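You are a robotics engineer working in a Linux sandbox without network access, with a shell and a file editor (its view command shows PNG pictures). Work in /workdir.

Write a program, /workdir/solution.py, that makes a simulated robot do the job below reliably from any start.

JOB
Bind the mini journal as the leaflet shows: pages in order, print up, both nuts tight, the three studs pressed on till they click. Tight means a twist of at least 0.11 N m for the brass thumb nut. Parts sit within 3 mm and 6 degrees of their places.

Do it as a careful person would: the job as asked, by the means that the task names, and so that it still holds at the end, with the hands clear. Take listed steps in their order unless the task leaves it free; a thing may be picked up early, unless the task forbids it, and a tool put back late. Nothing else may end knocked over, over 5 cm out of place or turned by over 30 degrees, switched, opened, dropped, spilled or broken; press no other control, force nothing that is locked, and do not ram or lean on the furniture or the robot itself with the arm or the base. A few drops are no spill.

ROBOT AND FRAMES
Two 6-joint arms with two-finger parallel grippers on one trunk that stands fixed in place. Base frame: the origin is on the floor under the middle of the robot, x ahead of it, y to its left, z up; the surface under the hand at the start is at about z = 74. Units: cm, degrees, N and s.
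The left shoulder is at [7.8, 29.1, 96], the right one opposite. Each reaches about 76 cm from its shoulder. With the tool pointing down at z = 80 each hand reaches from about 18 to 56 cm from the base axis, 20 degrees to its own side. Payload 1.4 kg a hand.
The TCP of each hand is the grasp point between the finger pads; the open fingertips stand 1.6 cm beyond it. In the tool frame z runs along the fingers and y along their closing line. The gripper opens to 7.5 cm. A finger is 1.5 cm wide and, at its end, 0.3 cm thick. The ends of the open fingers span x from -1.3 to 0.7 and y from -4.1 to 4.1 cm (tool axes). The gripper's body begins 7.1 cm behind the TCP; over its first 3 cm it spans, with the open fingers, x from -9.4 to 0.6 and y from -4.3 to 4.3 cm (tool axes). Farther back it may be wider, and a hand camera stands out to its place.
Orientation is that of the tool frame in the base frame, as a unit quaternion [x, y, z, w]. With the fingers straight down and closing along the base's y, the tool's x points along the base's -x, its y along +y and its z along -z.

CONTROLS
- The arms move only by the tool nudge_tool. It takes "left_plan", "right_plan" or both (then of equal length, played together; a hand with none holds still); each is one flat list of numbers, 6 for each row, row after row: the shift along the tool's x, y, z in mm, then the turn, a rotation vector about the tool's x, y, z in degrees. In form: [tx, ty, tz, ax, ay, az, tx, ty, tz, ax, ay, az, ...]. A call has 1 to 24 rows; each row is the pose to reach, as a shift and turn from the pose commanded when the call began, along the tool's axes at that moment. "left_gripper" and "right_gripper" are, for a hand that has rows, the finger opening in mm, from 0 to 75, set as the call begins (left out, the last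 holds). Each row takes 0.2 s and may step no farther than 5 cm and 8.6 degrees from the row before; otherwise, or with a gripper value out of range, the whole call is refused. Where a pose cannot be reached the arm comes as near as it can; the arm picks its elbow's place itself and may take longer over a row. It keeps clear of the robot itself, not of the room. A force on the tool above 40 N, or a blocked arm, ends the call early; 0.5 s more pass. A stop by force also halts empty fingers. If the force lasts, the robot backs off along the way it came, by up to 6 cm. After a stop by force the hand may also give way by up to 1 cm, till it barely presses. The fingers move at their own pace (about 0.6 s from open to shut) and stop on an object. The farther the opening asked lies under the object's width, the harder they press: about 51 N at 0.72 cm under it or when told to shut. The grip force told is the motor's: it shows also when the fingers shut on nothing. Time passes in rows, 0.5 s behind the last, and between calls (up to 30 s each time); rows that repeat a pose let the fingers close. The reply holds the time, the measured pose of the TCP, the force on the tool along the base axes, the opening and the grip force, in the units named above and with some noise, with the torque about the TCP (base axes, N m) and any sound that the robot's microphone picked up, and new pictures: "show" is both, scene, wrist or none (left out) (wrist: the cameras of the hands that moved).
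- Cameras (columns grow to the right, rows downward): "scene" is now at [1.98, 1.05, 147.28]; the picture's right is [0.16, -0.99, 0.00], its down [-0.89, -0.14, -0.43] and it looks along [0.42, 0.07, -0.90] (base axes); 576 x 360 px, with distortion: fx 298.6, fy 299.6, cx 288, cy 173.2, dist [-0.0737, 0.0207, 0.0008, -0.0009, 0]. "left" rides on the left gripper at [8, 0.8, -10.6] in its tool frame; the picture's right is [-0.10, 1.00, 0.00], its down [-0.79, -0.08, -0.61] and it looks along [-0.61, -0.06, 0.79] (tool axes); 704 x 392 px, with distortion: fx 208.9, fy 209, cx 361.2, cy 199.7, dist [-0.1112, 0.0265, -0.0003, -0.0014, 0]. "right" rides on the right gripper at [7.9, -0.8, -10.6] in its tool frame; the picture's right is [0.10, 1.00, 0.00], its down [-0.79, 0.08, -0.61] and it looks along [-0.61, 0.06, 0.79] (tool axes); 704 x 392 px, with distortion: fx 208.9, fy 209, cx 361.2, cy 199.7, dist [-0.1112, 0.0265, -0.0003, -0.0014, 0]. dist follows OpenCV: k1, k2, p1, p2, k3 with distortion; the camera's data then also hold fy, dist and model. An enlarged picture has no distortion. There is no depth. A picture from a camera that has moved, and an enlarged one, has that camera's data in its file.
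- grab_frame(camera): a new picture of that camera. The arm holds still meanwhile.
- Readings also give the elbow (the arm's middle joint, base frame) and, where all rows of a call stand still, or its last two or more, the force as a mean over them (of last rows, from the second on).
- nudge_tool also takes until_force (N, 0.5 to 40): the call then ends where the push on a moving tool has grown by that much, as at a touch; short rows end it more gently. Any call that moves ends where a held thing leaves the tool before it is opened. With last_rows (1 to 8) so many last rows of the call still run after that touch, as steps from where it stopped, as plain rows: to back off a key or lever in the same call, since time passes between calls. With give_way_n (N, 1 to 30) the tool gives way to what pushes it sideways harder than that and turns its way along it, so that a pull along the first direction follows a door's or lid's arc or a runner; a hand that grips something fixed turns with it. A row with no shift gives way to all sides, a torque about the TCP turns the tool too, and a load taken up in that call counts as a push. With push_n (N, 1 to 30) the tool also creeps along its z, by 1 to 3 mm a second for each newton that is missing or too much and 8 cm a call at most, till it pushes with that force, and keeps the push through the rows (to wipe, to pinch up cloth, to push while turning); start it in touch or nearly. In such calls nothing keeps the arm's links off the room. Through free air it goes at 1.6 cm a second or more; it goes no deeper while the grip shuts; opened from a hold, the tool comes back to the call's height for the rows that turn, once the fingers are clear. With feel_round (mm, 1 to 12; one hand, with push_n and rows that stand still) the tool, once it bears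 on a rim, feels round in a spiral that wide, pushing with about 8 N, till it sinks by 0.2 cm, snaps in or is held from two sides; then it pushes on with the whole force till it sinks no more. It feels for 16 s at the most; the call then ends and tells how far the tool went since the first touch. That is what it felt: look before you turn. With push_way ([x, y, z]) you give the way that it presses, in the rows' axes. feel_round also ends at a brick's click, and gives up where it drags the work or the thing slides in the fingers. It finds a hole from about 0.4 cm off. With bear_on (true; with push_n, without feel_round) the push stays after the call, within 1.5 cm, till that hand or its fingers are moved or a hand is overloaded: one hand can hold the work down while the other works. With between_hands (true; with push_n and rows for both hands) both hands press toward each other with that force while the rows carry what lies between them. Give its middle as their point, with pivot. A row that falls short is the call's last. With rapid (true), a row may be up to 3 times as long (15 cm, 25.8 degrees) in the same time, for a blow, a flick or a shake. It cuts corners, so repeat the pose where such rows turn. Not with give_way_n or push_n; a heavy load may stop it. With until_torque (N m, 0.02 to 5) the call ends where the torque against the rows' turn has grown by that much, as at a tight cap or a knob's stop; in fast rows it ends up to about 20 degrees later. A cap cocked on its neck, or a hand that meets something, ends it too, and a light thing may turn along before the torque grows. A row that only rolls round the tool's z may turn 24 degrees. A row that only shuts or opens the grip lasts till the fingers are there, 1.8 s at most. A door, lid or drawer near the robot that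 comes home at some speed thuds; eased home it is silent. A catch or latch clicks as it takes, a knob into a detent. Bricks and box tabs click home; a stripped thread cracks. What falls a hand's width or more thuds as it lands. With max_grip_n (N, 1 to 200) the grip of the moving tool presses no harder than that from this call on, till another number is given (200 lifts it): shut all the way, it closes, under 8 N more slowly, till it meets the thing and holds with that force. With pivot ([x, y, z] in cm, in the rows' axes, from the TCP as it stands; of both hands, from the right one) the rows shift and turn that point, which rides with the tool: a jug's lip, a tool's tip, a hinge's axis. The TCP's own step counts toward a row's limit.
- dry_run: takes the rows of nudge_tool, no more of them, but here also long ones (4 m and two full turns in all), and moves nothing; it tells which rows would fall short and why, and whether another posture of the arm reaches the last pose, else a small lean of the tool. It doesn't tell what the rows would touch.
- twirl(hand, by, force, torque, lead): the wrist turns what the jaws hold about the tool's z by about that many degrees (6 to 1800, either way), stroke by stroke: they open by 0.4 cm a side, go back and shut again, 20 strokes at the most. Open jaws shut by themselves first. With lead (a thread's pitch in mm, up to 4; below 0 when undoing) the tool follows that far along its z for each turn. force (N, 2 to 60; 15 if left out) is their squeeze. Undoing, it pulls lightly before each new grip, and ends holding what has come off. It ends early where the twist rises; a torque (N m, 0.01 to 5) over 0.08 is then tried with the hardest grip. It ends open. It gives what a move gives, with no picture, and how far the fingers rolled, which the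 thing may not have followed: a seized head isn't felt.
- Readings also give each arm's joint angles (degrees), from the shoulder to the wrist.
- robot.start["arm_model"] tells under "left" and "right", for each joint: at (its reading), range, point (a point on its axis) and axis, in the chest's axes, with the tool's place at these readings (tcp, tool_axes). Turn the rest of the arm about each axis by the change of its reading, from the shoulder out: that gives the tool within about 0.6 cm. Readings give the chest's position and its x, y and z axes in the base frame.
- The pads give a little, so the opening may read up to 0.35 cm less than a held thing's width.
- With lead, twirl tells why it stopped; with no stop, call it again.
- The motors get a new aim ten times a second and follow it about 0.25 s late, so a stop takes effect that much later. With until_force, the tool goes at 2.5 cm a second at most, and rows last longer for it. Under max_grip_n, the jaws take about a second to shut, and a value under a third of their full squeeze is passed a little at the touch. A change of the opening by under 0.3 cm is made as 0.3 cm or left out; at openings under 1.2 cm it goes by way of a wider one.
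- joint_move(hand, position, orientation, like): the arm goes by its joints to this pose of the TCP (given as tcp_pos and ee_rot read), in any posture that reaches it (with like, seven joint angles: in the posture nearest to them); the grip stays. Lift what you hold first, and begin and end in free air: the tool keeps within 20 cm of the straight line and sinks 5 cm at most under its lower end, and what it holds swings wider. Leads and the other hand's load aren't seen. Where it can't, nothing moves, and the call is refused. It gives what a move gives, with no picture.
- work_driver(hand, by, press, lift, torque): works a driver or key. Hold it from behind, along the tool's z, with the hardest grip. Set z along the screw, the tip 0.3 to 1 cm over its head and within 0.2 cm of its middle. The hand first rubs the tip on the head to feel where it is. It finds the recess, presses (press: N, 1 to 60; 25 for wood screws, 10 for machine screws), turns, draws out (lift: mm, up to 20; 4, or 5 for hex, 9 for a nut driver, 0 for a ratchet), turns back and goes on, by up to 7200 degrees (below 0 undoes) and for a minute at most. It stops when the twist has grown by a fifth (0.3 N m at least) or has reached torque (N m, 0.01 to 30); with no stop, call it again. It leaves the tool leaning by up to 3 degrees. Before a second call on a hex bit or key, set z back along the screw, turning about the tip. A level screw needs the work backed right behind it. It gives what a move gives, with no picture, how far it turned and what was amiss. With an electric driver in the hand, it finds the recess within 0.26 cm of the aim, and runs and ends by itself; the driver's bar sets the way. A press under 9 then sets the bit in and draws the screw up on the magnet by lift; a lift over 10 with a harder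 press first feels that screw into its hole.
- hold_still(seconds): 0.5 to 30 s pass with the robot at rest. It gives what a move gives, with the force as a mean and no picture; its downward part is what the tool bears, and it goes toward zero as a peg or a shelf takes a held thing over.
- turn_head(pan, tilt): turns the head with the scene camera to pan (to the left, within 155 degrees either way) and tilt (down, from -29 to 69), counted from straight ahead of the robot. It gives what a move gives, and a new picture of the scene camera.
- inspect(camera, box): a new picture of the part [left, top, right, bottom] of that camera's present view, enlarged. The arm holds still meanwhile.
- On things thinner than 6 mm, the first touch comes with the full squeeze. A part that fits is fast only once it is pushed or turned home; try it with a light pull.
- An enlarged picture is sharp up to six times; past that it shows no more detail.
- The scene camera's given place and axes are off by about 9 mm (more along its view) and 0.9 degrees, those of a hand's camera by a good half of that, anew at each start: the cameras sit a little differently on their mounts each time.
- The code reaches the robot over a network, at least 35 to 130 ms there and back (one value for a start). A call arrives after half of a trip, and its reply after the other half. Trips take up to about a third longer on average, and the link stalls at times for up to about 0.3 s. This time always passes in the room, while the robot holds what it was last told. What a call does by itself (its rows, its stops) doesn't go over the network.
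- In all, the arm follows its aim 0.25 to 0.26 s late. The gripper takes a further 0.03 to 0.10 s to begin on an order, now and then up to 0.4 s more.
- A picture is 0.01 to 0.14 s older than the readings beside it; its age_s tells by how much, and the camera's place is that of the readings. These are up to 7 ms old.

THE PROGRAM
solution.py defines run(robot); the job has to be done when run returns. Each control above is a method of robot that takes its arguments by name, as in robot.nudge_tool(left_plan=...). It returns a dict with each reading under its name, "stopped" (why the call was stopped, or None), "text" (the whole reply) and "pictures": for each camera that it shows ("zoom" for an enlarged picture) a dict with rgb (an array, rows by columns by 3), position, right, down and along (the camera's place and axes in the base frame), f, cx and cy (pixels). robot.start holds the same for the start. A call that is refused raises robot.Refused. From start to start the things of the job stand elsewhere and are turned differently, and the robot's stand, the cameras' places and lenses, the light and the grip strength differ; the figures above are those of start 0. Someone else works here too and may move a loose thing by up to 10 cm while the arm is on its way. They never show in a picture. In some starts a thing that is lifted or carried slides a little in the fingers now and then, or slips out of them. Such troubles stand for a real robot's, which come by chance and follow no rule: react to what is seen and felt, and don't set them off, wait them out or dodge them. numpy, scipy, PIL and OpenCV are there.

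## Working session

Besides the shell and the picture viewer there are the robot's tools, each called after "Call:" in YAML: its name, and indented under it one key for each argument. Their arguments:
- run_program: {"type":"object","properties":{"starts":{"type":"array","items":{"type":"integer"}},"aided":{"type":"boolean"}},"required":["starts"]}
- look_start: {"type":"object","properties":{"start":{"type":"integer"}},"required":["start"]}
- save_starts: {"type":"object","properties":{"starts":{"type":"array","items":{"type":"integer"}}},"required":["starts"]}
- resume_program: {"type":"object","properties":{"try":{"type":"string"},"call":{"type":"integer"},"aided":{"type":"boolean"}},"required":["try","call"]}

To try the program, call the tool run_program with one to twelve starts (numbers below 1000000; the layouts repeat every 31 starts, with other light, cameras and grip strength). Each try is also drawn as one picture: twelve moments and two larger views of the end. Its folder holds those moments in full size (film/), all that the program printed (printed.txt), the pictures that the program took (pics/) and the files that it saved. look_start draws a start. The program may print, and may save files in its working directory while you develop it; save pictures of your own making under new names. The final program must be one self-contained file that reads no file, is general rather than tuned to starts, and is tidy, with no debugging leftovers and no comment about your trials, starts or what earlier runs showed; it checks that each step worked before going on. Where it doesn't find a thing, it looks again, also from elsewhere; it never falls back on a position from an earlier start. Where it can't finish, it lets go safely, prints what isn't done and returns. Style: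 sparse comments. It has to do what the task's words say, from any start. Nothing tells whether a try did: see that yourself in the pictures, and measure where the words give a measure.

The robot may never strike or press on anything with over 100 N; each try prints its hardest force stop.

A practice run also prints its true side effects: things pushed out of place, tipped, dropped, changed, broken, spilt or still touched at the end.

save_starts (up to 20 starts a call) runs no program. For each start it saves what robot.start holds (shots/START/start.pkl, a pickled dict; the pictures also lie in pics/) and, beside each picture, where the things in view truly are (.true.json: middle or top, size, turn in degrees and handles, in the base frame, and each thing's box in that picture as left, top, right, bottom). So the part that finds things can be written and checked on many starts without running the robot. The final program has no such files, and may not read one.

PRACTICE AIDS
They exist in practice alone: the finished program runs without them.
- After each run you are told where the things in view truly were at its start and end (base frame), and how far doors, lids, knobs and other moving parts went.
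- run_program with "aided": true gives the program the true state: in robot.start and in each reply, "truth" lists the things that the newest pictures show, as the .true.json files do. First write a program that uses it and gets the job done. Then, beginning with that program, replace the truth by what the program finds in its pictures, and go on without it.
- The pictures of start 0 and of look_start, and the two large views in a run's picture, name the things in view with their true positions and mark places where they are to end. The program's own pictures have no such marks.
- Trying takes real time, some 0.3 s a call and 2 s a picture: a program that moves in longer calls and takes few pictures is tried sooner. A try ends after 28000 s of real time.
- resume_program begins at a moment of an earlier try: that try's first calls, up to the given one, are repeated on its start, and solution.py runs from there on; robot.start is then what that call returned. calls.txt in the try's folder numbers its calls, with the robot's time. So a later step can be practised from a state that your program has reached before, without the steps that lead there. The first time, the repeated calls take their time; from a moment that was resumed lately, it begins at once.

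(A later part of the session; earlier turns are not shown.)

```bash
cd /workdir && cat src/a_base.py src/b_view.py src/c_search.py src/g_room.py
```

```text
"""Binds the mini journal.

Lengths are in cm. The world frame is the cutting mat's: its origin lies under the middle of the
jig, x runs along the spine, y toward the spine. The mat's grid tells each camera where it is.
"""
import collections
import contextlib
import functools
import itertools

import cv2
import numpy as np
from scipy.spatial.transform import Rotation

TABLE_Z, MAT_Z, RAIL_Z, BOARD_Z, LEDGE_Z, POST_Z = 74.0, 74.9, 75.7, 78.14, 80.2, 81.1
MAT_HALF, JIG_HALF = np.array([15.0, 38.0]), np.array([7.0, 4.8])
GRID = 2.0
POST_X, POST_Y, PEG_Y = 3.6, 1.9, -1.0
TIP, REACH, PAD = 1.6, 1.76, 0.6
DOWN = np.diag([-1.0, 1.0, -1.0])
UP = np.array([0.0, 0.0, 1.0])


class Trouble(Exception):
    pass


def turn(vector):
    return Rotation.from_rotvec(np.radians(vector)).as_matrix()


def angles(matrix):
    return np.degrees(Rotation.from_matrix(matrix).as_rotvec())


def frame(position, rotation=np.eye(3)):
    T = np.eye(4)
    T[:3, :3], T[:3, 3] = rotation, position
    return T


def tool(position, lean=0.0, yaw=0.0):
    """Fingers down, leaning away from the camera's side by lean."""
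    return frame(position, turn([0, 0, yaw]) @ turn([0, -lean, 0]) @ DOWN)


def moved(T, step):
    """Shifts a pose by step[:3] and turns it about its own origin by step[3:], in outer axes."""
    return frame(T[:3, 3] + step[:3], turn(step[3:]) @ T[:3, :3])


def raised(T, by):
    return frame(T[:3, 3] + by * UP, T[:3, :3])


def gap(A, B):
    """The step that takes B to A."""
    return np.r_[A[:3, 3] - B[:3, 3], angles(A[:3, :3] @ B[:3, :3].T)]


def carry(T, points):
    return np.asarray(points, float) @ T[:3, :3].T + T[:3, 3]


def gauge(points, tolerance, about):
    """Rows that turn a step about a point into the shifts of other points, in tolerances."""
    rows = [np.c_[np.eye(3), np.radians(np.cross(np.eye(3), p - about)).T] for p in np.atleast_2d(points)]
    return np.vstack([r / np.asarray(tolerance)[:, None] for r in rows])


def best_step(misses, weight, off, sigma):
    """The step that best cancels misses(step), of which large ones count little, and off, in sigmas."""
    step = np.zeros(len(off))
    e = misses(step)
    E = np.array([misses(0.01 * nudge) - e for nudge in np.eye(len(off))]).T / 0.01
    for _ in range(20):
        W = E.T * weight ** 2 / (1 + (e + E @ step) ** 2)
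        step = -np.linalg.solve(W @ E + np.diag(sigma ** -2.0), W @ e + off / sigma ** 2)
    return step


def unit(v):
    return v / np.maximum(np.linalg.norm(v, axis=-1, keepdims=True), 1e-9)


def within(points, half):
    return (np.abs(np.asarray(points)[..., :2]) < half).all(-1)


def heading(v):
    return np.degrees(np.arctan2(v[1], v[0]))


def apart(a, b):
    return abs((a - b + 180) % 360 - 180)


def tilt(T):
    return np.degrees(np.arccos(np.clip(T[2, 2], -1, 1)))


inv = np.linalg.inv
norm = np.linalg.norm


class View:
    """A picture with its lens and its pose: told is as the robot gives it, T in the world."""

    def __init__(self, picture):
        self.rgb = picture["rgb"].astype(np.float32)
        self.f = np.array([picture["f"], picture.get("fy", picture["f"])])
        self.c = np.array([picture["cx"], picture["cy"]]) - 0.5
        self.dist = np.array(picture.get("dist", np.zeros(5)), float)
        axes = np.array([picture["right"], picture["down"], picture["along"]]).T
        self.told = frame(picture["position"], Rotation.from_matrix(axes).as_matrix())
        self.T = self.told
        self.size = np.array(self.rgb.shape[1::-1])
        self.grey, self.support = None, 0

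    def bend(self, xy):
        k1, k2, p1, p2 = self.dist[:4]
        x, y = xy[..., 0], xy[..., 1]
        r = x * x + y * y
        g = 1 + k1 * r + k2 * r * r
        return np.stack([x * g + 2 * p1 * x * y + p2 * (r + 2 * x * x),
                         y * g + p1 * (r + 2 * y * y) + 2 * p2 * x * y], -1)

    def project(self, points, T=None):
        T = self.T if T is None else T
        local = (np.asarray(points, float) - T[:3, 3]) @ T[:3, :3]
        xy = np.clip(local[..., :2] / np.maximum(local[..., 2:], 1e-2), -20, 20)
        return (self.bend(xy) if self.dist.any() else xy) * self.f + self.c

    def ray(self, pixels, T=None):
        T = self.T if T is None else T
        xy = bent = (np.asarray(pixels, float) - self.c) / self.f
        for _ in range(25 if self.dist.any() else 0):
            xy = xy + 0.8 * (bent - self.bend(xy))
        return np.concatenate([xy, np.ones_like(xy[..., :1])], -1) @ T[:3, :3].T

    def on_level(self, pixels, z, T=None):
        T = self.T if T is None else T
        d = self.ray(pixels, T)
        return T[:3, 3] + d * (z - T[2, 3]) / np.minimum(d[..., 2:], -1e-3)

    def inside(self, pixels, margin=3):
        return ((pixels > margin) & (pixels < self.size - 1 - margin)).all(-1)

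    def sample(self, pixels, image=None):
        image = self.rgb if image is None else image
        uv = np.clip(pixels, -9, 9999).astype(np.float32).reshape(len(pixels), -1, 2)
        out = cv2.remap(image, uv[..., 0], uv[..., 1], cv2.INTER_LINEAR)
        return out.reshape(pixels.shape[:-1] + image.shape[2:])

    def plan(self, z, xs, ys):
        """The level z seen from above: rows along xs, columns along ys."""
        X, Y = np.meshgrid(xs, ys, indexing="ij")
        return self.sample(self.project(np.stack([X, Y, np.full_like(X, z)], -1)))


def grid_pieces():
    middles = [(x, y, MAT_Z, 0) for x in range(-14, 15, 2) for y in range(-35, 36, 2)]
    middles += [(x, y, MAT_Z, 1) for y in range(-36, 37, 2) for x in range(-13, 14, 2)]
    middles = np.array(middles)
    return middles[:, :3], middles[:, 3].astype(int)


GRID_MIDDLES, GRID_AXES = grid_pieces()


def grid_marks(view, span):
    """Finds pieces of grid line within span of where they are expected.

    Gives their pixels, the world axis across each, their contrast and pixels per cm across them.
    """
    uv = view.project(GRID_MIDDLES)
    across, along = np.eye(3)[GRID_AXES], np.eye(3)[1 - GRID_AXES]
    way = unit(view.project(GRID_MIDDLES + 0.1 * along) - uv)
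    side = 10 * (view.project(GRID_MIDDLES + 0.1 * across) - uv)
    scale = np.abs(way[:, 0] * side[:, 1] - way[:, 1] * side[:, 0])
    depth = unit(GRID_MIDDLES - view.T[:3, 3]) @ view.T[:3, 2]
    keep = view.inside(uv) & (depth > 0.5) & (scale > 4.5)
    if keep.sum() < 8:
        raise Trouble("the mat is out of view")
    middles, axes, across, along, scale = (a[keep] for a in (GRID_MIDDLES, GRID_AXES, across, along, scale))
    blur = np.maximum(0.9 / scale, 0.035)
    count = 61 if span > 0.6 else 31
    t = np.linspace(-1, 1, count) * (span + 2.5 * blur)[:, None]
    s = np.linspace(-0.85, 0.85, 18)
    patch = view.sample(view.project(middles[:, None, None] + t[:, :, None, None] * across[:, None, None]
                                     + s[None, None, :, None] * along[:, None, None]))
    light = np.log(patch.mean(-1) + 3)
    tint = np.log(patch.mean(2) + 3)
    tint -= tint.mean(-1, keepdims=True)
    level = light.mean((1, 2))
    plain = np.ptp(cv2.blur(light.reshape(-1, 18), (3, 1)).reshape(light.shape), axis=(1, 2)) < 0.65
    plain &= level > np.log(0.55 * (np.median(view.rgb[::8, ::8]) if view.grey is None else view.grey.mean()))
    u = (t[:, :, None] - t[:, None, :]) / blur[:, None, None]
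    bell = np.exp(-u * u / 2)
    bell /= bell.sum(2, keepdims=True)
    hat = bell * ((bell * u * u).sum(2, keepdims=True) - u * u)
    ridge = (hat * light.mean(2)[:, None, :]).sum(2)
    ridge[np.abs(t) > span] = -1
    rows, i = np.arange(len(t)), np.clip(ridge.argmax(1), 1, count - 2)
    before, peak, after = ridge[rows, i - 1], ridge[rows, i], ridge[rows, i + 1]
    good = plain & (before > -1) & (after > -1) & (peak > 0.006)
    if good.sum() < 8:
        raise Trouble("the mat's grid doesn't show")
    good &= np.abs(tint - np.median(tint[good].mean(1), 0)).max((1, 2)) < 0.08
    good &= np.abs(level - np.median(level[good] if good.any() else level)) < 0.5
    if good.sum() < 8:
        raise Trouble("the mat's grid doesn't show")
    view.grey = np.median(patch[good].mean((1, 2)), 0)
    offset = t[rows, i] + 0.5 * (before - after) / np.minimum(before - 2 * peak + after, -1e-9) * (t[:, 1] - t[:, 0])
    pixels = view.project(middles + offset[:, None] * across)
    return pixels[good], axes[good], peak[good], scale[good]


def grid_misses(view, marks, T):
    spot = view.on_level(marks[0], MAT_Z, T)[np.arange(len(marks[1])), marks[1]]
    return spot - GRID * np.round(spot / GRID), spot


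def grid_fit(view, marks, T, prior, sigma, noise, use=None):
    _, axes, contrast, scale = marks
    miss, spot = grid_misses(view, marks, T)
    use = np.ones(len(axes), bool) if use is None else use
    lines, rays, rows = (spot - miss)[use], view.ray(marks[0][use], np.eye(4)), np.arange(use.sum())
    weight = (np.sqrt(np.minimum(contrast / 0.04, 1)) / np.maximum(noise, np.maximum(0.3 / scale, 0.009)))[use]

    def misses(step):
        C = moved(T, step)
        d = rays @ C[:3, :3].T
        return weight * ((C[:3, 3] + d * (MAT_Z - C[2, 3]) / np.minimum(d[:, 2:], -1e-3))[rows, axes[use]] - lines)

    for _ in range(2):
        T = moved(T, best_step(misses, 1.0, gap(T, prior), sigma))
    return T


def grid_lock(view, marks, seed, sigma):
    """Locks onto the grid in a patch about seed and grows the patch."""
    spots = view.on_level(marks[0], MAT_Z)
    reach = norm(spots - seed, axis=1)
    miss, _ = grid_misses(view, marks, view.T)
    shift = np.zeros(6)
    for axis in (0, 1):
        weight = np.minimum(marks[2], 0.04) * np.exp(-(reach / 4) ** 2) * (marks[1] == axis)
        shift[axis] = -np.angle((weight * np.exp(2j * np.pi * miss / GRID)).sum()) * GRID / (2 * np.pi)
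    T = start = moved(view.T, shift)
    for radius in (4.5, 7, 10, 15, 25, 99):
        T = grid_fit(view, marks, T, start, sigma, 0.1, reach < radius)
    return T, (np.abs(grid_misses(view, marks, T)[0]) < 0.15).sum()


def bold_line_votes(view, marks, axis):
    """Every fifth line is bolder: the evidence for each of the five ways the lock may lie."""
    miss, spot = grid_misses(view, marks, view.T)
    use = (np.abs(miss) < 0.03 + 0.6 / marks[3]) & (marks[1] == axis)
    index, strength = np.round(spot[use] / GRID).astype(int), np.log(marks[2][use])
    places = view.on_level(marks[0][use], MAT_Z)
    beside = (norm(places[:, None] - places[None], axis=2) < 4.7) & (index[:, None] != index[None])
    excess = np.array([s - np.median(strength[b]) if b.sum() > 1 else np.nan for s, b in zip(strength, beside)])
    votes = np.zeros(5)
    for line in np.unique(index):
        values = excess[(index == line) & ~np.isnan(excess)]
        if len(values):
            votes[line % 5] += min(len(values), 5) * (np.clip(np.median(values), 0, 0.8) - 0.35)
    return votes


def bold_line_shift(view, marks, expected, doubt):
    off, shift = (expected - view.on_level(view.size / 2, MAT_Z))[:2], np.zeros(6)
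    for axis in (0, 1):
        votes = bold_line_votes(view, marks, axis)
        shift[axis] = GRID * max(range(-2, 3), key=lambda k: votes[-k % 5]
                                 - 1.5 * np.log1p(((k * GRID - off[axis]) / (doubt + 0.5)) ** 2))
    return shift


def grid_guess(view, sigma):
    """The best of a few locks that start where the grid shows richest."""
    marks = grid_marks(view, 1.0)
    spots = view.on_level(marks[0], MAT_Z)
    near = np.exp(-(norm(spots[:, None] - spots[None], axis=2) / 4) ** 2) * np.minimum(marks[2], 0.04)
    rich = np.minimum(near @ (marks[1] == 0), near @ (marks[1] == 1))
    best, most = view.T, 0
    for _ in range(4):
        seed = spots[rich.argmax()]
        rich[norm(spots - seed, axis=1) < 5] = 0
        T, count = grid_lock(view, marks, seed, sigma)
        if count > most:
            best, most = T, count
        if most > 0.8 * len(spots):
            break
    return best


def locate(view, doubt=0.5, tilt=2.0):
    """Sets view.T from the mat's grid; it is off by about doubt (cm) and tilt (degrees) before."""
    prior, sigma = view.T, np.r_[[doubt] * 3, [tilt] * 3]
    expected = view.on_level(view.size / 2, MAT_Z)
    found = []
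    for search in (False, True):
        view.T = prior
        try:
            if search:
                view.T = grid_guess(view, sigma + [0.5, 0.5, 0.5, 0, 0, 0])
            for span, noise in ((0.45, 0.1), (0.25, 0.03)):
                marks = grid_marks(view, span)
                view.T = grid_fit(view, marks, view.T, view.T if search else prior, sigma, noise)
            view.T = moved(view.T, bold_line_shift(view, marks, expected, doubt))
            marks = grid_marks(view, 0.16)
        except Trouble:
            continue
        view.T = grid_fit(view, marks, view.T, view.T, sigma, 0.0)
        good = np.abs(grid_misses(view, marks, view.T)[0]) < 0.015 + 0.4 / marks[3]
        support = min((good & (marks[1] == axis)).sum() for axis in (0, 1))
        strain = norm(gap(view.T, prior) / sigma)
        if support >= 5 and good.mean() > 0.7 and strain < 9:
            found.append((good.sum() - strain ** 2, support, view.T))
            if doubt < 1 and support >= 12 and good.mean() > 0.9 and strain < 2:
                break
    if not found:
        view.T = prior
        raise Trouble("the mat's grid doesn't fit the picture")
    _, view.support, view.T = max(found, key=lambda f: f[0])
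    return view


BENCH = np.array([[-20.0, -46.0], [22.0, 46.0]])


def lattice(low, high, step):
    xs, ys = (np.arange(a, b + step / 2, step) for a, b in zip(low, high))
    return xs, ys, np.stack(np.meshgrid(xs, ys, indexing="ij"), -1)


def find_mat(view):
    """The world frame in the base frame: a grey mat on a lighter table, the dark jig and its light board in the middle."""
    spots = lattice(-MAT_HALF - 3, MAT_HALF + 3, 0.5)[2]
    mat = within(spots, MAT_HALF - 0.5) & ~within(spots, JIG_HALF + [3, 1])
    regions = [~within(spots, MAT_HALF + 1), mat, mat & within(spots, [15, 9]),
               within(spots, JIG_HALF) & ~within(spots, [9, 3.6]), within(spots, [5, 2.5])]
    xs, ys, _ = lattice([5, -75], [90, 75], 0.5)
    best, world = 0.01, None
    for yaw in range(-12, 13, 2):
        R = frame([0, 0, 0], turn([0, 0, yaw]))
        view.T = inv(R) @ view.told
        plan = view.plan(MAT_Z + 1, xs, ys) + 1
        light, tinted = plan.mean(-1), plan.min(-1) < 0.7 * plan.max(-1)
        for grey in np.geomspace(50, 160, 8):
            same = (np.abs(np.log(light / grey)) < 0.22) & ~tinted
            kinds = [light > 1.25 * grey, same, same, light < 0.8 * grey, light > 1.15 * grey]
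            score = np.prod([0.05 + cv2.matchTemplate(kind.astype(np.float32), (region / region.sum()).astype(np.float32), cv2.TM_CCORR)
                             for kind, region in zip(kinds, regions)], axis=0)
            i, j = np.unravel_index(score.argmax(), score.shape)
            if score[i, j] > best:
                best, world = score[i, j], R @ frame([xs[i] - spots[0, 0, 0], ys[j] - spots[0, 0, 1], 0])
    if world is None:
        raise Trouble("the mat doesn't show")
    return world


def ground(points, margin=0.12):
    """The height of the fixed things under points: table, mat, rails, jig and the leaflet behind them."""
    points = np.asarray(points)
    x, y = points[..., 0], points[..., 1]
    rail = (np.abs(np.abs(np.abs(x) - 7.5) - 2.7) < 0.3 + margin) & (np.abs(y) > 9.9 - margin)
    rail &= (y < 36 + margin) & (y > np.where(x < 0, -26.9, -34.4) - margin)
    kinds = [(x > 19.5 + (points[..., 2] - TABLE_Z) / 2) & (np.abs(y + 4) < 29),
             np.hypot(np.abs(x) - POST_X, y - POST_Y) < 0.25 + margin, within(points, np.array([6.3, 3.5]) + margin),
             within(points, JIG_HALF + margin), rail, within(points, MAT_HALF + margin)]
    return np.select(kinds, [105, POST_Z, BOARD_Z, 75.9, RAIL_Z, MAT_Z], TABLE_Z)


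def surface(points, others, margin=0.12):
    """The height of the fixed things and the others, all widened by margin, under points."""
    low, high = points[:, :2].min(0, initial=99) - margin, points[:, :2].max(0, initial=-99) + margin
    near = [thing for thing in others if norm(thing.T[:2, 3] - np.clip(thing.T[:2, 3], low, high)) < 1.2 * thing.shell.max() + 0.3]
    return np.max([ground(points, margin)] + [thing.top_at(points, margin) for thing in near], 0)


def in_sight(view, points):
    """Which points aren't hidden behind the mat's edge."""
    eye = view.T[:3, 3]
    return (points[:, 2] > MAT_Z - 0.1) | ~within(eye + (points - eye) * (MAT_Z - eye[2]) / (points[:, 2:] - eye[2]), MAT_HALF)


@functools.cache
def finger_points(*openings):
    grid = itertools.product(openings, (0, 0.3, 0.7, 1.3, 2.5), np.linspace(0, 1, 5), (-1, 1), (0, 1))
    opening, rise, across, side, out = np.array(list(grid)).T
    return np.c_[PAD - across * (2 * PAD + rise), side * (opening / 2 + out * (0.35 + 0.22 * rise)), REACH - rise]


def headroom(points, others, margin=0.12):
    """How far the lowest of the points stays above the fixed things and the others."""
    return (points[:, 2] - surface(points, others, margin)).min()


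def crossing_lift(points, floor):
    """How far points have to be raised to pass over floor, and higher over the jig."""
    away = norm(np.maximum(np.abs(points[:, :2]) - [8.5, 6.0], 0), axis=1)
    return max((np.maximum(floor, POST_Z + 2.2 - away) - points[:, 2]).max(), 0)


def pinch(lean, yaw, low, shift=0.0, bank=0.0):
    """The tool's pose about a point: the fingers' ends shift beyond it, their lowest corner low above it.

    A bank about the fingers' direction swings the camera up and aside, which lets the hand lean farther.
    """
    R = tool([0, 0, 0], lean, yaw)
    place = turn([0, 0, yaw]) @ [shift, 0, low + PAD * abs(np.sin(np.radians(lean)))]
    T = frame(place - carry(R, [0, 0, REACH]), R[:3, :3])
    return frame([0, 0, 0], turn(bank * R[:3, 2])) @ T if bank else T


def easing(bend):
    """The cost of working with the elbow this straight: the straighter, the less precise."""
    return max(60 - bend, 0) / 10 + max(25 - bend, 0) / 3


def lowest(T):
    return carry(T, [[PAD, 0, REACH], [-PAD, 0, REACH]])[:, 2].min()


def on_pads(points):
    """The share of points, in the tool's frame, that lie well within the finger pads."""
    x, rise = points[:, 0], REACH - points[:, 2]
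    return np.clip(np.min([PAD - x, rise, (x + PAD + rise) * 0.7], axis=0) / 0.2, 0, 1).mean()
```

```bash
cd /workdir && cat src/c_hand.py
```

```text
JOINTS = [0, 1, 3, 4, 5, 6]
JOINT_SCATTER = np.array([0.14, 0.18, 0.18, 0.2, 0.18, 0.18])
LAGS = np.array([[-0.26, -1.15, -0.5, -0.38, -0.47, -0.4], [0.26, 0.85, 0.35, 0.38, 0.45, 0.4]])
LAG_SPREAD = np.array([0.2, 0.8, 0.6, 0.4, 0.35, 0.35])
JOINT_SETS = [np.array(s, bool) for s in itertools.product((0, 1), repeat=6) if any(s)]
STIFFNESS = np.array([1.4, 1.4, 1.4, 0.17, 0.17, 0.17])
TRUNK_FRONT, TRUNK_TOP = 16.5, 85.5
BODY = np.array([*itertools.product((-9.4, -6, -3, 0.6), np.linspace(-4.5, 4.5, 7), (-7.1, -8.1, -9.1, -10.1)),
                 *[(-PAD - rise, y, REACH - rise) for rise in range(3, 9) for y in (-3, -1, 1, 3)]])
CAMERA = np.array([*itertools.product((-1.2, 0, 1.2), (-1.2, 1.2), (-2.4, -1.2, 0))])
ERROR_SIZES = np.array([2.0] * 6 + [1.0] * 3 + [0.5] * 3 + [0.6] * 3 + [1.0] * 3)


class Hand:
    """One arm. It learns its joints' friction from the readings and its true pose from the pictures."""

    def __init__(self, robot, side):
        self.robot, self.side, self.sign = robot, side, 1 if side == "left" else -1
        model = robot.start["arm_model"][side]
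        chest = frame(robot.start["chest position"], np.array(robot.start["chest axes"]).T)
        self.zero = np.array(model["at"])[JOINTS]
        self.limits = np.array(model["range"])[JOINTS].T
        self.points = carry(chest, np.array(model["point"])[JOINTS])
        self.axes = unit(np.array(model["axis"])[JOINTS] @ chest[:3, :3].T)
        self.home = frame(carry(chest, model["tcp"]),
                          Rotation.from_matrix(chest[:3, :3] @ np.array(model["tool_axes"]).T).as_matrix())
        self.lens = View(robot.start["pictures"][side])
        self.told_mount = inv(self.home) @ self.lens.told
        self.mount = self.told_mount.copy()
        self.world = np.eye(4)
        self.lag, self.snaps = LAGS.copy(), 0
        self.forget()
        self.hear(robot.start)
        self.aim, self.synced = self.told, False

    def forget(self):
        self.normal, self.evidence = np.diag(ERROR_SIZES ** -2), np.zeros(len(ERROR_SIZES))
        self.error, self.rest = np.zeros(len(ERROR_SIZES)), np.zeros(6)
        self.seen_at = self.learnt_at = self.grey = None

    def hear(self, reply):
        self.reply = reply
        self.q = np.array(reply[self.side + "_joint angles"])[JOINTS]
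        self.told = frame(reply[self.side + "_tcp_pos"], self.chain(self.q)[0][:3, :3])
        self.width = reply[self.side + "_grip_width"]
        self.snaps += any(sound in str(reply.get("heard")) for sound in ("snap", "click"))
        return reply

    def chain(self, q):
        """The tool's pose, its Jacobian (cm and degrees per degree) and the joints' places."""
        R, t, axes, points = np.eye(3), np.zeros(3), [], []
        turns = Rotation.from_rotvec(self.axes * np.radians(q - self.zero)[:, None]).as_matrix()
        for axis, point, Q in zip(self.axes, self.points, turns):
            axes.append(R @ axis)
            points.append(R @ point + t)
            t, R = R @ (point - Q @ point) + t, R @ Q
        T, axes, points = frame(t, R) @ self.home, np.array(axes), np.array(points)
        return T, np.vstack([np.radians(np.cross(axes, T[:3, 3] - points)).T, axes.T]), points

    def error_terms(self, q):
        T, J, points = self.chain(q)
        out = unit((T[:3, 3] - points[0]) * [1, 1, 0])
        sag = J[:, 1:4] * ((T[:3, 3] - points[1:4]) @ out) / 40
        swing = np.vstack([np.radians(np.cross(np.eye(3), T[:3, 3] - points[1])).T, np.eye(3)])
        return T, J, np.hstack([J, np.eye(6)[:, :3], swing, np.vstack([np.zeros((3, 3)), T[:3, :3]]), sag])

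    def true_at(self, q, told=None):
        """The true pose in the world at these joint readings, and the Jacobian in the world's axes."""
        T, J, terms = self.error_terms(q)
        error = terms @ self.error
        if self.seen_at is not None:
            error = error + self.rest * np.exp(-(norm(T[:3, 3] - self.seen_at[:3, 3]) / 20) ** 2)
        return self.world @ moved(T if told is None else told, error), np.kron(np.eye(2), self.world[:3, :3]) @ J

    @property
    def pose(self):
        return self.true_at(self.q, self.told)[0]

    @property
    def shoulder(self):
        return carry(self.world, self.points[0])

    @property
    def body(self):
        """Points on the gripper's body and camera, in the tool's frame."""
        return np.vstack([BODY, carry(self.mount, CAMERA)])

    def trunk_lift(self, T):
        """How far a pose has to be raised to pass well clear of the robot's trunk."""
        x, _, z = carry(inv(self.world) @ T, self.body).T
        return max((TRUNK_TOP + 3.5 - 3 * np.maximum(x - TRUNK_FRONT - 1, 0) - z).max(), 0)

    def trunk_room(self, told):
        """How far the gripper stays from the trunk at a pose in the base frame."""
        return norm(np.maximum(carry(told, self.body)[:, ::2] - [TRUNK_FRONT, TRUNK_TOP], 0), axis=1).min()

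    def sees(self, T, point):
        """Whether the camera looks past the trunk at a point."""
        eye, point = carry(inv(self.world), [carry(T, self.mount[:3, 3]), point])
        return np.interp(TRUNK_TOP, [point[2], eye[2]], [point[0], eye[0]]) > TRUNK_FRONT + 0.8

    def bearing(self, point):
        return heading(np.asarray(point)[:2] - self.shoulder[:2])

    def nearest(self, goal, q=None, margin=1.0, bend=5.0):
        """The joint readings that come nearest to a true pose, and by how much they miss it."""
        low, high = self.limits[0] + margin, self.limits[1] - margin
        low[2] = bend
        if q is None:
            swing = heading(carry(inv(self.world), goal[:3, 3]) - self.points[0])
            roll = (heading((inv(self.world) @ goal)[:2, 1]) - 90 - swing + 180) % 360 - 180
            q = np.clip([swing * self.axes[0, 2], 50, 60, 60, 90, roll * self.axes[5, 2]], low, high)
        weight = np.array([1, 1, 1, 0.35, 0.35, 0.35])
        for _ in range(30):
            T, J = self.true_at(q)
            miss, J = weight * gap(goal, T), weight[:, None] * J
            if norm(miss) < 0.004:
                break
            J = J * ~np.where(J.T @ miss < 0, q <= low, q >= high)
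            step = np.linalg.solve(J.T @ J + 2e-5 * np.eye(6), J.T @ miss)
            q, before = np.clip(q + step * min(1, 25 / max(np.abs(step).max(), 1e-9)), low, high), q
            if np.abs(q - before).max() < 0.005:
                break
        return q, norm(miss)

    def elbow(self, goal, margin=4.0):
        """How far the elbow is bent at a pose, 0 where it is out of reach."""
        if norm(goal[:2, 3] - self.shoulder[:2]) > 73 or self.sign * (self.shoulder[1] - goal[1, 3]) > 47:
            return 0
        if self.trunk_room(inv(self.world) @ goal) < 0.5 or norm(carry(goal, self.body)[:, :2] - self.shoulder[:2], axis=1).min() < 9:
            return 0
        q, miss = self.nearest(goal, margin=margin)
        return q[2] if miss < 0.02 and q[2] < 150 and self.trunk_room(self.chain(q)[0]) > 0.6 else 0

    def send(self, aims, opening=None, **options):
        if opening is not None:
            options[self.side + "_gripper"] = float(np.clip(10 * opening, 0, 75))
        rows = [self.aim]
        for T in aims:
            start, step = rows[-1], gap(T, rows[-1])
            count = int(max(norm(step[:3]) / 4.8, norm(step[3:]) / 8.3)) + 1
            rows += [moved(start, step * k / count) for k in range(1, count + 1)]
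        for first in range(1, len(rows), 24):
            steps = [inv(self.aim) @ T for T in rows[first:first + 24]]
            plan = [float(v) for S in steps for v in (*10 * S[:3, 3], *angles(S[:3, :3]))]
            reply = self.hear(self.robot.nudge_tool(**{self.side + "_plan": plan}, **options))
            self.aim = self.aim @ steps[-1]
            if reply["stopped"] or "out of reach" in reply["text"]:
                self.aim, self.synced = self.told, False
                break
        return reply

    def follow(self, path, learn=True, **options):
        """Leads the joints along path, each ahead of it by its friction's dead band.

        The give-way mode tracks most closely. The last row puts each joint in the middle of its
        band, where it doesn't creep.
        """
        aims, way, since, start = [], np.zeros(6), self.q, self.q
        for q in path:
            going = np.abs(q - since) > 0.04
            way, since = np.where(going, np.sign(q - since), way), np.where(going, q, since)
            aims.append(self.chain(q + self.lag.mean(0) + way * np.ptp(self.lag, axis=0) / 2)[0])
        self.send(aims + [aims[-1], self.chain(q + self.lag.mean(0))[0]], give_way_n=30, **options)
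        if self.reply["stopped"] or "out of reach" in self.reply["text"]:
            raise Trouble(f"the {self.side} hand was stopped: {self.reply['stopped'] or 'out of reach'}")
        for j in np.nonzero((np.abs(q - start) > 0.1) & (way == np.sign(q - start)) & self.synced & learn)[0]:
            change = 0.25 * np.clip(q[j] - self.q[j], -0.5, 0.5)
            if abs(self.q[j] - start[j]) < 0.05:
                change = way[j] * max(abs(change), 0.08)
            self.lag[int(way[j] > 0), j] += change
        self.lag = np.clip(self.lag, LAGS - LAG_SPREAD, LAGS + LAG_SPREAD)

    def line(self, q, goal, pace, slack=0.1):
        at = self.true_at(q)[0]
        step, path = gap(goal, at), []
        count = int(np.ceil(max(norm(step[:3]) / pace, norm(step[3:]) / 7.6, 1e-6)))
        for share in np.arange(1, count + 1) / count:
            q, miss = self.nearest(moved(at, share * step), q)
            if miss > slack:
                raise Trouble(f"the {self.side} hand can't get there")
            path.append(q)
        return path

    def arrive(self, path, **options):
        before = path[-2] if len(path) > 1 else self.q
        self.follow(path[:-1] + [0.35 * before + 0.65 * path[-1], path[-1]], **{"learn": len(path) < 7, **options})

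    def go(self, *goals, pace=2.5, slack=0.1, **options):
        """Moves through the goals in straight lines, at most pace cm a row."""
        path = [self.q]
        for goal in goals:
            path += self.line(path[-1], goal, pace, slack)
        self.arrive(path[1:], **options)

    def travel(self, goal, lift, **options):
        """Rises, crosses by the joints and comes down to goal; lift tells how far a pose has to be raised."""
        path = self.line(self.q, raised(self.pose, lift(self.pose)), 1.5, 9)
        over = self.nearest(raised(goal, lift(goal)))[0]
        count = int(np.max(np.abs(over - path[-1]) / [3.5, 4, 6, 6, 6, 6])) + 2
        for q in np.linspace(path[-1], over, count)[1:]:
            T = self.true_at(q)[0]
            path.append(self.nearest(raised(T, lift(T)), q)[0])
        self.arrive(path + self.line(path[-1], goal, 2.0, 9), **options)

    def dip_way(self):
        """The step of the tool for each cm that the shoulder alone lowers it, and the shoulder's turn."""
        column = self.true_at(self.q)[1][:, 1]
        return column / -column[2], np.eye(6)[1] / -column[2]

    def dip(self, by):
        """Lowers the tool by the shoulder alone, so that the other joints stay stuck where they are."""
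        self.follow([self.q + self.dip_way()[1] * d for d in np.linspace(0, by, int(abs(by) / 0.25) + 2)[1:]], False)

    def lower(self, by):
        """Dips till the tool has sunk by that much, or is held up by a few newtons."""
        goal, behind = self.pose[2, 3] - by, 0
        for _ in range(3):
            aim = goal - min(0.7 * behind, 0.4)
            self.dip(self.pose[2, 3] - aim)
            behind = self.pose[2, 3] - aim
            if self.pose[2, 3] < goal + 0.12:
                break

    def bear(self, q, point, forces):
        """Presses straight down at point with these forces in turn, by winding the joints' springs from q."""
        T, J = self.true_at(q)
        give = (np.degrees(J[:3].T @ -UP) + J[3:].T @ np.cross(point - T[:3, 3], -UP)) / 100 / STIFFNESS
        return self.send([self.chain(q + self.lag.mean(0) + give * force)[0] for force in forces], give_way_n=30)

    def settle(self, goal, measure, tries=12):
        """Corrects, with as few joints as will do, till measure @ (what is left of the way) is under 1."""
        for _ in range(tries):
            T, J = self.true_at(self.q, self.told)
            miss, J = measure @ gap(goal, T), measure @ J
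            if norm(miss) < 1:
                return True
            best, least = None, np.inf
            for use in JOINT_SETS:
                step = np.zeros(6)
                step[use] = np.linalg.solve(J[:, use].T @ J[:, use] + 0.05 * np.eye(use.sum()), J[:, use].T @ miss)
                cost = norm(miss - J @ step) ** 2 + 0.5 * norm(J[:, use] * JOINT_SCATTER[use]) ** 2
                if cost < least:
                    best, least = step, cost
            self.follow([self.q + best])
        return False

    def sync(self, goal=None):
        """A joint move in free air to a pose as read, after which the commanded pose is known exactly."""
        goal = self.told if goal is None else goal
        try:
            self.hear(self.robot.joint_move(hand=self.side, position=goal[:3, 3].tolist(),
                                            orientation=Rotation.from_matrix(goal[:3, :3]).as_quat().tolist(),
                                            like=np.insert(self.q, 2, 0).tolist()))
        except self.robot.Refused:
            return False
        self.aim, self.synced = goal, True
        return True

    def grip(self, opening, force=None):
        self.send([self.aim], opening=opening, **({"max_grip_n": force} if force else {}))
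        return self.width

    def picture(self, points, width):
        """An enlarged picture around points, at least width pixels of the camera's view wide."""
        uv = np.clip(self.lens.project(np.atleast_2d(points), self.pose @ self.mount), 0, self.lens.size)
        shape = self.lens.size / self.lens.size[0]
        half = shape * min(max(width, 1.15 * (np.ptp(uv, axis=0) / shape).max()), 520) / 2
        middle = np.clip((uv.min(0) + uv.max(0)) / 2, half, self.lens.size - half)
        box = [int(round(v)) for v in (*(middle - half), *(middle + half))]
        view = View(self.robot.inspect(camera=self.side, box=box)["pictures"]["zoom"])
        self.told = frame(self.told[:3, 3], (view.told @ inv(self.told_mount))[:3, :3])
        view.T, view.grey = self.pose @ self.mount, self.grey
        return view

    def look(self, points, width=380):
        """A picture whose pose, and with it the hand's, is taken from the mat's grid."""
        view = self.picture(points, width)
        away = 99 if self.seen_at is None else norm(gap(self.told, self.seen_at) * [1, 1, 1, 0.3, 0.3, 0.3])
        try:
            locate(view, *((0.3, 1.0) if away < 6 else (0.6, 2.0) if away < 99 else (1.6, 4.0)))
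        except Trouble:
            if self.seen_at is None:
                raise
            view.grey, view.support = self.grey, 0
            return view
        self.grey = view.grey
        error = gap(inv(self.world) @ view.T @ inv(self.mount), self.told)
        terms = self.error_terms(self.q)[2]
        if self.learnt_at is None or norm(gap(self.told, self.learnt_at) * [1, 1, 1, 0.3, 0.3, 0.3]) > 3:
            weighted = terms.T / np.array([0.12] * 3 + [0.17] * 3) ** 2
            self.normal, self.evidence = self.normal + weighted @ terms, self.evidence + weighted @ error
            self.error, self.learnt_at = np.linalg.solve(self.normal, self.evidence), self.told
        self.rest, self.seen_at = error - terms @ self.error, self.told
        return view

    def fingertips(self, views):
        """Finds the camera's true place on the gripper from the open fingertips, dark in all the views."""
        view, half = views[0], self.width / 2 + 0.1
        light = cv2.GaussianBlur(np.max([v.rgb.max(2) for v in views], 0), (0, 0), 1.2)
        rays = []
        for sign in (-1, 1):
            tip, root = view.project([[0.6, sign * half, TIP], [-0.3, sign * (half + 0.2), -1.5]], self.told_mount)
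            way = unit(root - tip)
            s, t = np.arange(-110.0, 130), np.arange(-90.0, 91)
            pixels = tip + s[:, None, None] * way + t[None, :, None] * np.array([way[1], -way[0]])
            patch = np.where(view.inside(pixels, 0), view.sample(pixels, light), np.nan)
            dark, bright = np.nanpercentile(patch[-40:], 25), np.nanpercentile(patch[:90], 50)
            mask = (patch < dark + 0.5 * min(bright - dark, dark + 30)).astype(np.uint8)
            mask = cv2.morphologyEx(mask, cv2.MORPH_OPEN, np.ones((3, 3), np.uint8))
            labels = cv2.connectedComponents(mask)[1]
            rows, columns = np.nonzero(labels == np.bincount(labels.ravel(), minlength=2)[1:].argmax() + 1)
            if bright < 1.4 * dark or len(rows) < 1500 or (rows < rows.min() + 12).sum() > 330:
                raise Trouble("a fingertip doesn't show")
            apex = pixels[rows.min(), 0] + columns[rows < rows.min() + 4].mean() * np.array([way[1], -way[0]])
            rays.append(view.ray(apex, self.told_mount))
        both = np.c_[-rays[0], rays[1]]
        depth = np.linalg.lstsq(both, [0, 2 * half, 0], rcond=None)[0]
        place = np.array([0.6, 0, TIP]) - (rays[0] * depth[0] + rays[1] * depth[1]) / 2
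        if norm(both @ depth - [0, 2 * half, 0]) > 0.25 or norm(place - self.told_mount[:3, 3]) > 3:
            raise Trouble("the fingertips don't fit the camera")
        self.mount = frame(place, self.told_mount[:3, :3])
```

```bash
cd /workdir && grep -n -E "TROUBLE|DONE|spot|sweep|== |lies|still" runs/048_start157/dbg.txt | awk -F: '{ $1=""; print }' | cut -c1-220 | awk -F'[][ ]+' '{print}' | tail -90; ls runs/048_start157 | head; cat mont.py | head -40; cat tl.py | head -80
```

```text
 [732 1156]    sweep 13 -5 0.45 [ 20.11 -45.35  74.7 ]
 [734 1159]    sweep 13 5 0.42 [ 18.64 -22.94  74.7 ]
 [736 1162]    sweep 0 0 0.27 [-2.17  2.29 75.6 ]
 [738 1165]    sweep -12 0 0.24 [ 0.92  2.29 75.6 ]
 [741 1176]    sweep 5 -24 0.24 [ 16.1  -40.76  74.7 ]
 [744 1185]    sweep 5 24 0.17 [ 9.95 11.5  75.6 ]
 [748 1197] TROUBLE the far nut isn't where it was expected
 [756 1207]    spot far nut 0.33 [-0.41  2.73 75.6 ]
 [758 1216]    sweep 13 -5 0.48 [ 20.11 -45.35  74.7 ]
 [760 1219]    sweep 13 5 0.42 [ 18.95 -22.78  74.7 ]
 [762 1222]    sweep 0 0 0.26 [-2.17  2.29 75.6 ]
 [764 1225]    sweep -12 0 0.22 [ 0.92  2.44 75.6 ]
 [767 1236]    sweep 5 -24 0.26 [ 16.09 -40.75  74.7 ]
 [770 1245]    sweep 5 24 0.17 [ 9.95 11.5  75.6 ]
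 [774 1257] TROUBLE the far nut isn't where it was expected
 [782 1268]    spot far nut 0.32 [-0.41  2.73 75.6 ]
 [784 1276]    sweep 13 -5 0.48 [ 20.1  -45.34  74.7 ]
 [786 1279]    sweep 13 5 0.41 [ 18.64 -22.93  74.7 ]
 [788 1282]    sweep 0 0 0.26 [-2.17  2.29 75.6 ]
 [790 1285]    sweep -12 0 0.22 [ 0.92  2.29 75.6 ]
 [793 1296]    sweep 5 -24 0.23 [ 16.11 -40.76  74.7 ]
 [796 1305]    sweep 5 24 0.17 [ 9.95 34.66 75.6 ]
 [800 1316] TROUBLE the far nut isn't where it was expected
 [806 1324]    lies [  2.7  -37.87  75.35] tilt 0.01 111.22 [2.01, 1.61, 1.4] 0.95 True 64 [([45.2, -29.4, 75.3], 93.0, 0)]
 [806 1324] == blue stud 0.5 right lean 10 yaw 0 cost 1.38 then None 0 None 1.5 1.6 bank 0
 [810 1334]    still [-0.  0.  0.] 0.87 34
 [820 1346] TROUBLE let go
 [829 1358]    spot far nut 0.32 [ 6.79  3.33 75.6 ]
 [829 1358]    spot blue stud 0.89 [  2.44 -10.45  75.35]
 [832 1367]    lies [  2.37 -10.44  75.35] tilt 0.01 -10.51 [2.03, 1.2, 1.15] 0.9 True 91 [([44.8, -2.0, 75.3], 140.0, 0)]
 [832 1367] == blue stud -0.31 left lean 0 yaw 220 cost 1.69 then None 0 None 1.5 1.6 bank 0
 [838 1390]    still [-0.01  0.    0.  ] 0.88 77
 [869 1420] DONE blue stud
 [872 1424]    lies [-16.17   5.71  74.45] tilt 0.0 -11.42 [1.85, 0.91, 0.79] 0.85 True 58 [([26.3, 14.2, 74.4], -108.0, 0)]
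 [872 1424] == green stud 1.64 left lean -5 yaw 0 cost 1.48 then -5 0 [-12.56  -3.65] 1.7 1.6 bank 0
 [876 1432]    still [-0.   -0.01  0.  ] 0.83 42
 [886 1444] TROUBLE let go
 [896 1456]    spot far nut 0.27 [ 16.02 -40.95  74.7 ]
 [896 1456]    spot green stud 0.96 [-12.44  -2.79  75.35]
 [900 1467]    lies [-12.45  -2.85  75.35] tilt 0.01 -3.55 [1.87, 1.13, 1.05] 0.85 True 72 [([30.0, 5.6, 75.3], -175.0, 0)]
 [900 1467] == green stud -0.8 left lean 0 yaw 320 cost 1.2 then None 0 None 1.7 1.6 bank 0
 [904 1478]    still [-0.01  0.01 -0.  ] 0.9 47
 [932 1502] DONE green stud
 [935 1506]    lies [15.39  6.8  74.92] tilt 36.64 165.82 [0.85, 0.85, 0.83] 0.73 False 37 [([59.2, 14.8, 74.4], -23.0, 0)]
 [935 1506] == red stud 4.6 left lean 30 yaw 353.82 cost 3.73 then -5 0 [-12.56  -3.65] 1.9 1.6 bank 0
 [939 1514] TROUBLE the red stud isn't where it was expected
 [947 1525]    spot far nut 0.26 [ 6.93  3.33 75.6 ]
 [947 1525]    spot red stud 0.98 [16.83  6.41 74.45]
 [950 1534] TROUBLE the red stud isn't where it was expected
 [958 1545]    spot far nut 0.26 [-0.55  2.88 75.6 ]
 [958 1545]    spot red stud 0.67 [16.19  6.13 74.45]
 [961 1554] TROUBLE the red stud isn't where it was expected
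 [969 1564]    spot far nut 0.28 [ 6.93  3.33 75.6 ]
 [969 1564]    spot red stud 0.21 [16.2   6.12 74.45]
 [971 1572]    sweep 13 -5 0.87 [14.75  6.09 75.35]
 [974 1576]    lies [15.1   6.52 75.35] tilt 0.0 -159.88 [1.73, 1.23, 1.22] 0.92 True 22 [([59.2, 14.8, 74.4], -23.0, 0)]
 [974 1576] == red stud 0.48 left lean 0 yaw 100 cost 2.48 then None 0 None 1.9 1.6 bank 0
 [979 1594]    lies [16.73  6.34 74.45] tilt 0.02 46.69 [1.79, 1.01, 0.84] 0.92 True 47 [([59.2, 14.8, 74.4], -23.0, 0)]
 [979 1594] == red stud 1.84 left lean 15 yaw 340 cost 2.59 then None 0 None 1.9 1.6 bank 0
 [980 1604] TROUBLE the left hand was stopped  stopped in row 21 (left hand)  the force on the tool passed its limit at 40 N (the readings are from after the stop); the commanded pose is now the measured one
 [983 1607] == red stud 1.94 left lean 20 yaw 20 cost 2.19 then None 0 None 1.9 1.6 bank 0
 [987 1617]    still [0.03 0.   0.  ] 0.8 12
 [995 1625] TROUBLE let go
 [1004 1636]    spot far nut 0.32 [ 6.93  3.33 75.6 ]
 [1004 1636]    spot red stud 0.29 [ 7.85 -0.08 75.35]
 [1006 1645]    sweep 13 -5 0.08 [ 20.16 -45.82  74.45]
 [1008 1648]    sweep 13 5 0.02 [10.05 11.03 75.35]
 [1010 1650]    sweep 0 0 0.43 [ 6.78 -1.01 75.35]
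 [1012 1654]    sweep -12 0 0.24 [-3.41 -3.27 75.35]
 [1015 1664]    sweep 5 -24 0.04 [ 3.59 -1.62 75.35]
 [1018 1674]    sweep 5 24 0.03 [10.07 11.38 75.35]
 [1021 1678] TROUBLE the red stud isn't where it was expected
 [1030 1690]    spot far nut 0.34 [ 6.79  3.33 75.6 ]
 [1030 1690]    spot red stud 0.22 [ 7.85  0.22 75.35]
 [1032 1698]    sweep 13 -5 0.07 [ 19.2  -45.98  74.45]
 [1034 1701]    sweep 13 5 0.02 [10.05 11.03 75.35]
 [1036 1704]    sweep 0 0 0.11 [ 7.23 -2.52 75.35]
 [1038 1707]    sweep -12 0 0.28 [-2.96 -2.97 75.35]
 [1041 1718]    sweep 5 -24 0.04 [ 3.59 -1.77 75.35]
 [1044 1727]    sweep 5 24 0.03 [10.07 11.23 75.35]
 [1047 1733] TROUBLE the red stud isn't where it was expected
 [1055 1745]    spot far nut 0.31 [ 6.93  3.33 75.6 ]
 [1055 1745]    spot red stud 0.21 [ 7.85  0.22 75.35]
 [1057 1753]    sweep 13 -5 0.06 [ 20.15 -45.81  74.45]
 [1059 1756]    sweep 13 5 0.02 [ 20.52 -24.61  74.45]
 [1061 1759]    sweep 0 0 0.12 [ 7.23 -2.52 75.35]
 [1063 1762]    sweep -12 0 0.08 [-2.96 -2.97 75.35]
 [1066 1773]    sweep 5 -24 0.04 [ 3.59 -1.62 75.35]
 [1069 1782]    sweep 5 24 0.03 [10.07 11.38 75.35]
 [1069 1782] TROUBLE the red stud is nowhere to be seen
calls.txt
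ck_115.bin
ck_133.bin
ck_151.bin
ck_174.bin
ck_23.bin
ck_250.bin
ck_269.bin
ck_380.bin
ck_41.bin
import sys,glob
from PIL import Image
def mont(files,out,cols=2,scale=1.0):
    ims=[Image.open(f).convert('RGB') for f in files]
    if scale!=1: ims=[i.resize((int(i.width*scale),int(i.height*scale)),Image.LANCZOS) for i in ims]
    w=max(i.width for i in ims);h=max(i.height for i in ims)
    W=Image.new('RGB',(w*cols,h*((len(ims)+cols-1)//cols)))
    for k,i in enumerate(ims): W.paste(i,((k%cols)*w,(k//cols)*h))
    W.save(out)
if __name__=='__main__':
    # mont.py RUN_START call-numbers... (the picture taken at or just before each call) [c3 s0.5]
    exec(open('/workdir/tl.py').read())
    R=Replay(sys.argv[1]); cols=2;scale=1.0;fs=[]
    for a in sys.argv[2:]:
        if a.startswith('c'): cols=int(a[1:])
        elif a.startswith('s'): scale=float(a[1:])
        else:
            i=int(a)-R.first
            while not R.at.get(i): i-=1
            fs+=list(R.at[i].values())
    mont(fs,'pics/m.png',cols,scale)
import glob,json,pickle,time,sys
from PIL import Image
for f in sorted(glob.glob('/workdir/src/[a-y]_*.py')): exec(compile(open(f).read(),f,'exec'))
np.set_printoptions(linewidth=200,suppress=True,precision=2)
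def loadpic(f):
    p=json.load(open(f+'.json')); p['rgb']=np.array(Image.open(f+'.png').convert('RGB')); return p
def rundir(n):
    if n=='last': return sorted(glob.glob('/workdir/runs/*'))[-1]
    a=str(n).split('_')
    return glob.glob(f'/workdir/runs/{int(a[0]):03d}_'+('start'+a[1] if len(a)>1 else '*'))[0]
def show(ims,cols=2,name='m'):
    ims=[np.clip(i,0,255).astype(np.uint8) for i in ims]
    h=max(i.shape[0] for i in ims);w=max(i.shape[1] for i in ims)
    W=np.zeros((h*((len(ims)+cols-1)//cols),w*cols,3),np.uint8)
    for k,i in enumerate(ims): W[k//cols*h:k//cols*h+i.shape[0],k%cols*w:k%cols*w+i.shape[1]]=i if i.ndim==3 else i[...,None]
    Image.fromarray(W).save(f'/workdir/pics/{name}.png')
class Done(BaseException): pass
class Replay:
    class Refused(Exception): pass
    def __init__(self,n,stop=None):
        d=rundir(n); self.d=d; self.log=pickle.load(open(d+'/log.pkl','rb')); self.i=0; self.stop=stop
        self.files=sorted(glob.glob(d+'/pics/*.png'),key=lambda f:(int(f.split('/')[-1].split('_')[0]),f))
        self.at={}; k=0
        for i,(name,_,r) in enumerate(self.log):
            n=len(r.get('pictures',{})); self.at[i]={f.split('_')[-1][:-4]:f for f in self.files[k:k+n]}; k+=n
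        self.start=self.reply(0)
        import re; m=re.search(r'^RESUME = \((\d+)',open(d+'/solution.py').read(),re.M); self.first=int(m.group(1)) if m else 0
    def reply(self,i):
        r=dict(self.log[i][2])
        if 'pictures' in r: r['pictures']={c:dict(p,rgb=np.array(Image.open(self.at[i][c]).convert('RGB'))) for c,p in r['pictures'].items()}
        return r
    def say(self,*a): print(f'[{self.i}]',*[round(float(x),2) if isinstance(x,(float,np.floating)) else x for x in a])
    def truth(self,name):
        for _,_,r in self.log[self.i::-1]:
            t=r.get('truth'); t=t['things'] if isinstance(t,dict) else t or []
            t=[x for x in t if name in x['name']]
            if t: return [(x['centre'],x['yaw'],x['tilt']) for x in t]
    def __getattr__(self,name):
        def call(**k):
            self.i+=1
            if self.i>=len(self.log) or (self.stop and self.i>self.stop): raise Done('end')
            if self.log[self.i][0]!=name: raise Done(f'diverged at {self.i}: {name} vs {self.log[self.i][0]}')
            return self.reply(self.i)
        return call
def draw_sheet(v,s,T,im=None):
    im=np.ascontiguousarray(v.rgb.copy()) if im is None else im
    m,w,g=s.debug
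    for p,a,b in zip(m,w,g):
        if a>0 and v.inside(p): cv2.circle(im,(int(p[0]*16),int(p[1]*16)),20,(0,255,0) if b else (255,0,255),-1,cv2.LINE_AA,4)
    return im
SLOT={'red':(-7.5,23),'yellow':(7.5,-14),'blue':(7.5,32),'brown':(-7.5,-23),'pink':(7.5,14),'green':(-7.5,32),'orange':(-7.5,-14),'purple':(7.5,23),'teal':(-7.5,14),'cover':(7.5,-23),'spine':(7.5,-31.5)}
exec(compile(open('/workdir/dbg.py').read(),'dbg.py','exec'))
def ck(n,call,robot=None): return thaw(open(rundir(n)+f'/ck_{call}.bin','rb').read(),robot)
def asview(d):
    v=View.__new__(View); v.__dict__.update(d); return v
def crop(v,T,r,size=300,draw=None):
    c=v.project(T[:3,3]); R=r*v.f[0]/norm(T[:3,3]-v.T[:3,3]); s=size/2/R
    M=np.array([[s,0,size/2-s*c[0]],[0,s,size/2-s*c[1]]]); im=cv2.warpAffine(v.rgb,M,(size,size),flags=cv2.INTER_CUBIC)
    for pts,col in draw or []:
        for p in pts@M[:,:2].T+M[:,2]:
            if np.abs(p).max()<2000: cv2.circle(im,(int(p[0]*16),int(p[1]*16)),14,col,-1,cv2.LINE_AA,4)
    return im
def draw_round(v,r,T,size=300,zoom=1.7):
    f=r.marks(v,T,0.08)
    return crop(v,T,zoom*max(r.radius,r.height/2),size,[(v.project(carry(T,a[0])),(0,255,255)) for a in f]+[(a[2][a[3]>0],(255,0,255)) for a in f])
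def rerun(n,stop=None,hook=None,quiet=True):
    """Replays a run's own experiment with the present sources; returns (robot, locals of interest)."""
    global say,mark
    R=Replay(n,stop and stop-Replay(n).first); src=open(R.d+'/solution.py').read()
    i=src.index('\ndef main(robot)') if '\ndef main(robot)' in src else src.index('\ndef again(robot'); j=src.index('import base64')
    exec(compile(src[i:j],'exp','exec'),globals())
    say=(lambda *a:None) if quiet else R.say; mark=lambda o:None
    old=Bench.__init__
    def init(self,r): old(self,r); R.bench=self
    Bench.__init__=init
    try:
        if R.first:
            import re,base64
            st=thaw(base64.b64decode(re.search(r"^RESUME = \(\d+, '(.*)'\)",src,re.M).group(1)),R); R.bench=st; again(R,st)
        else: main(R)
```

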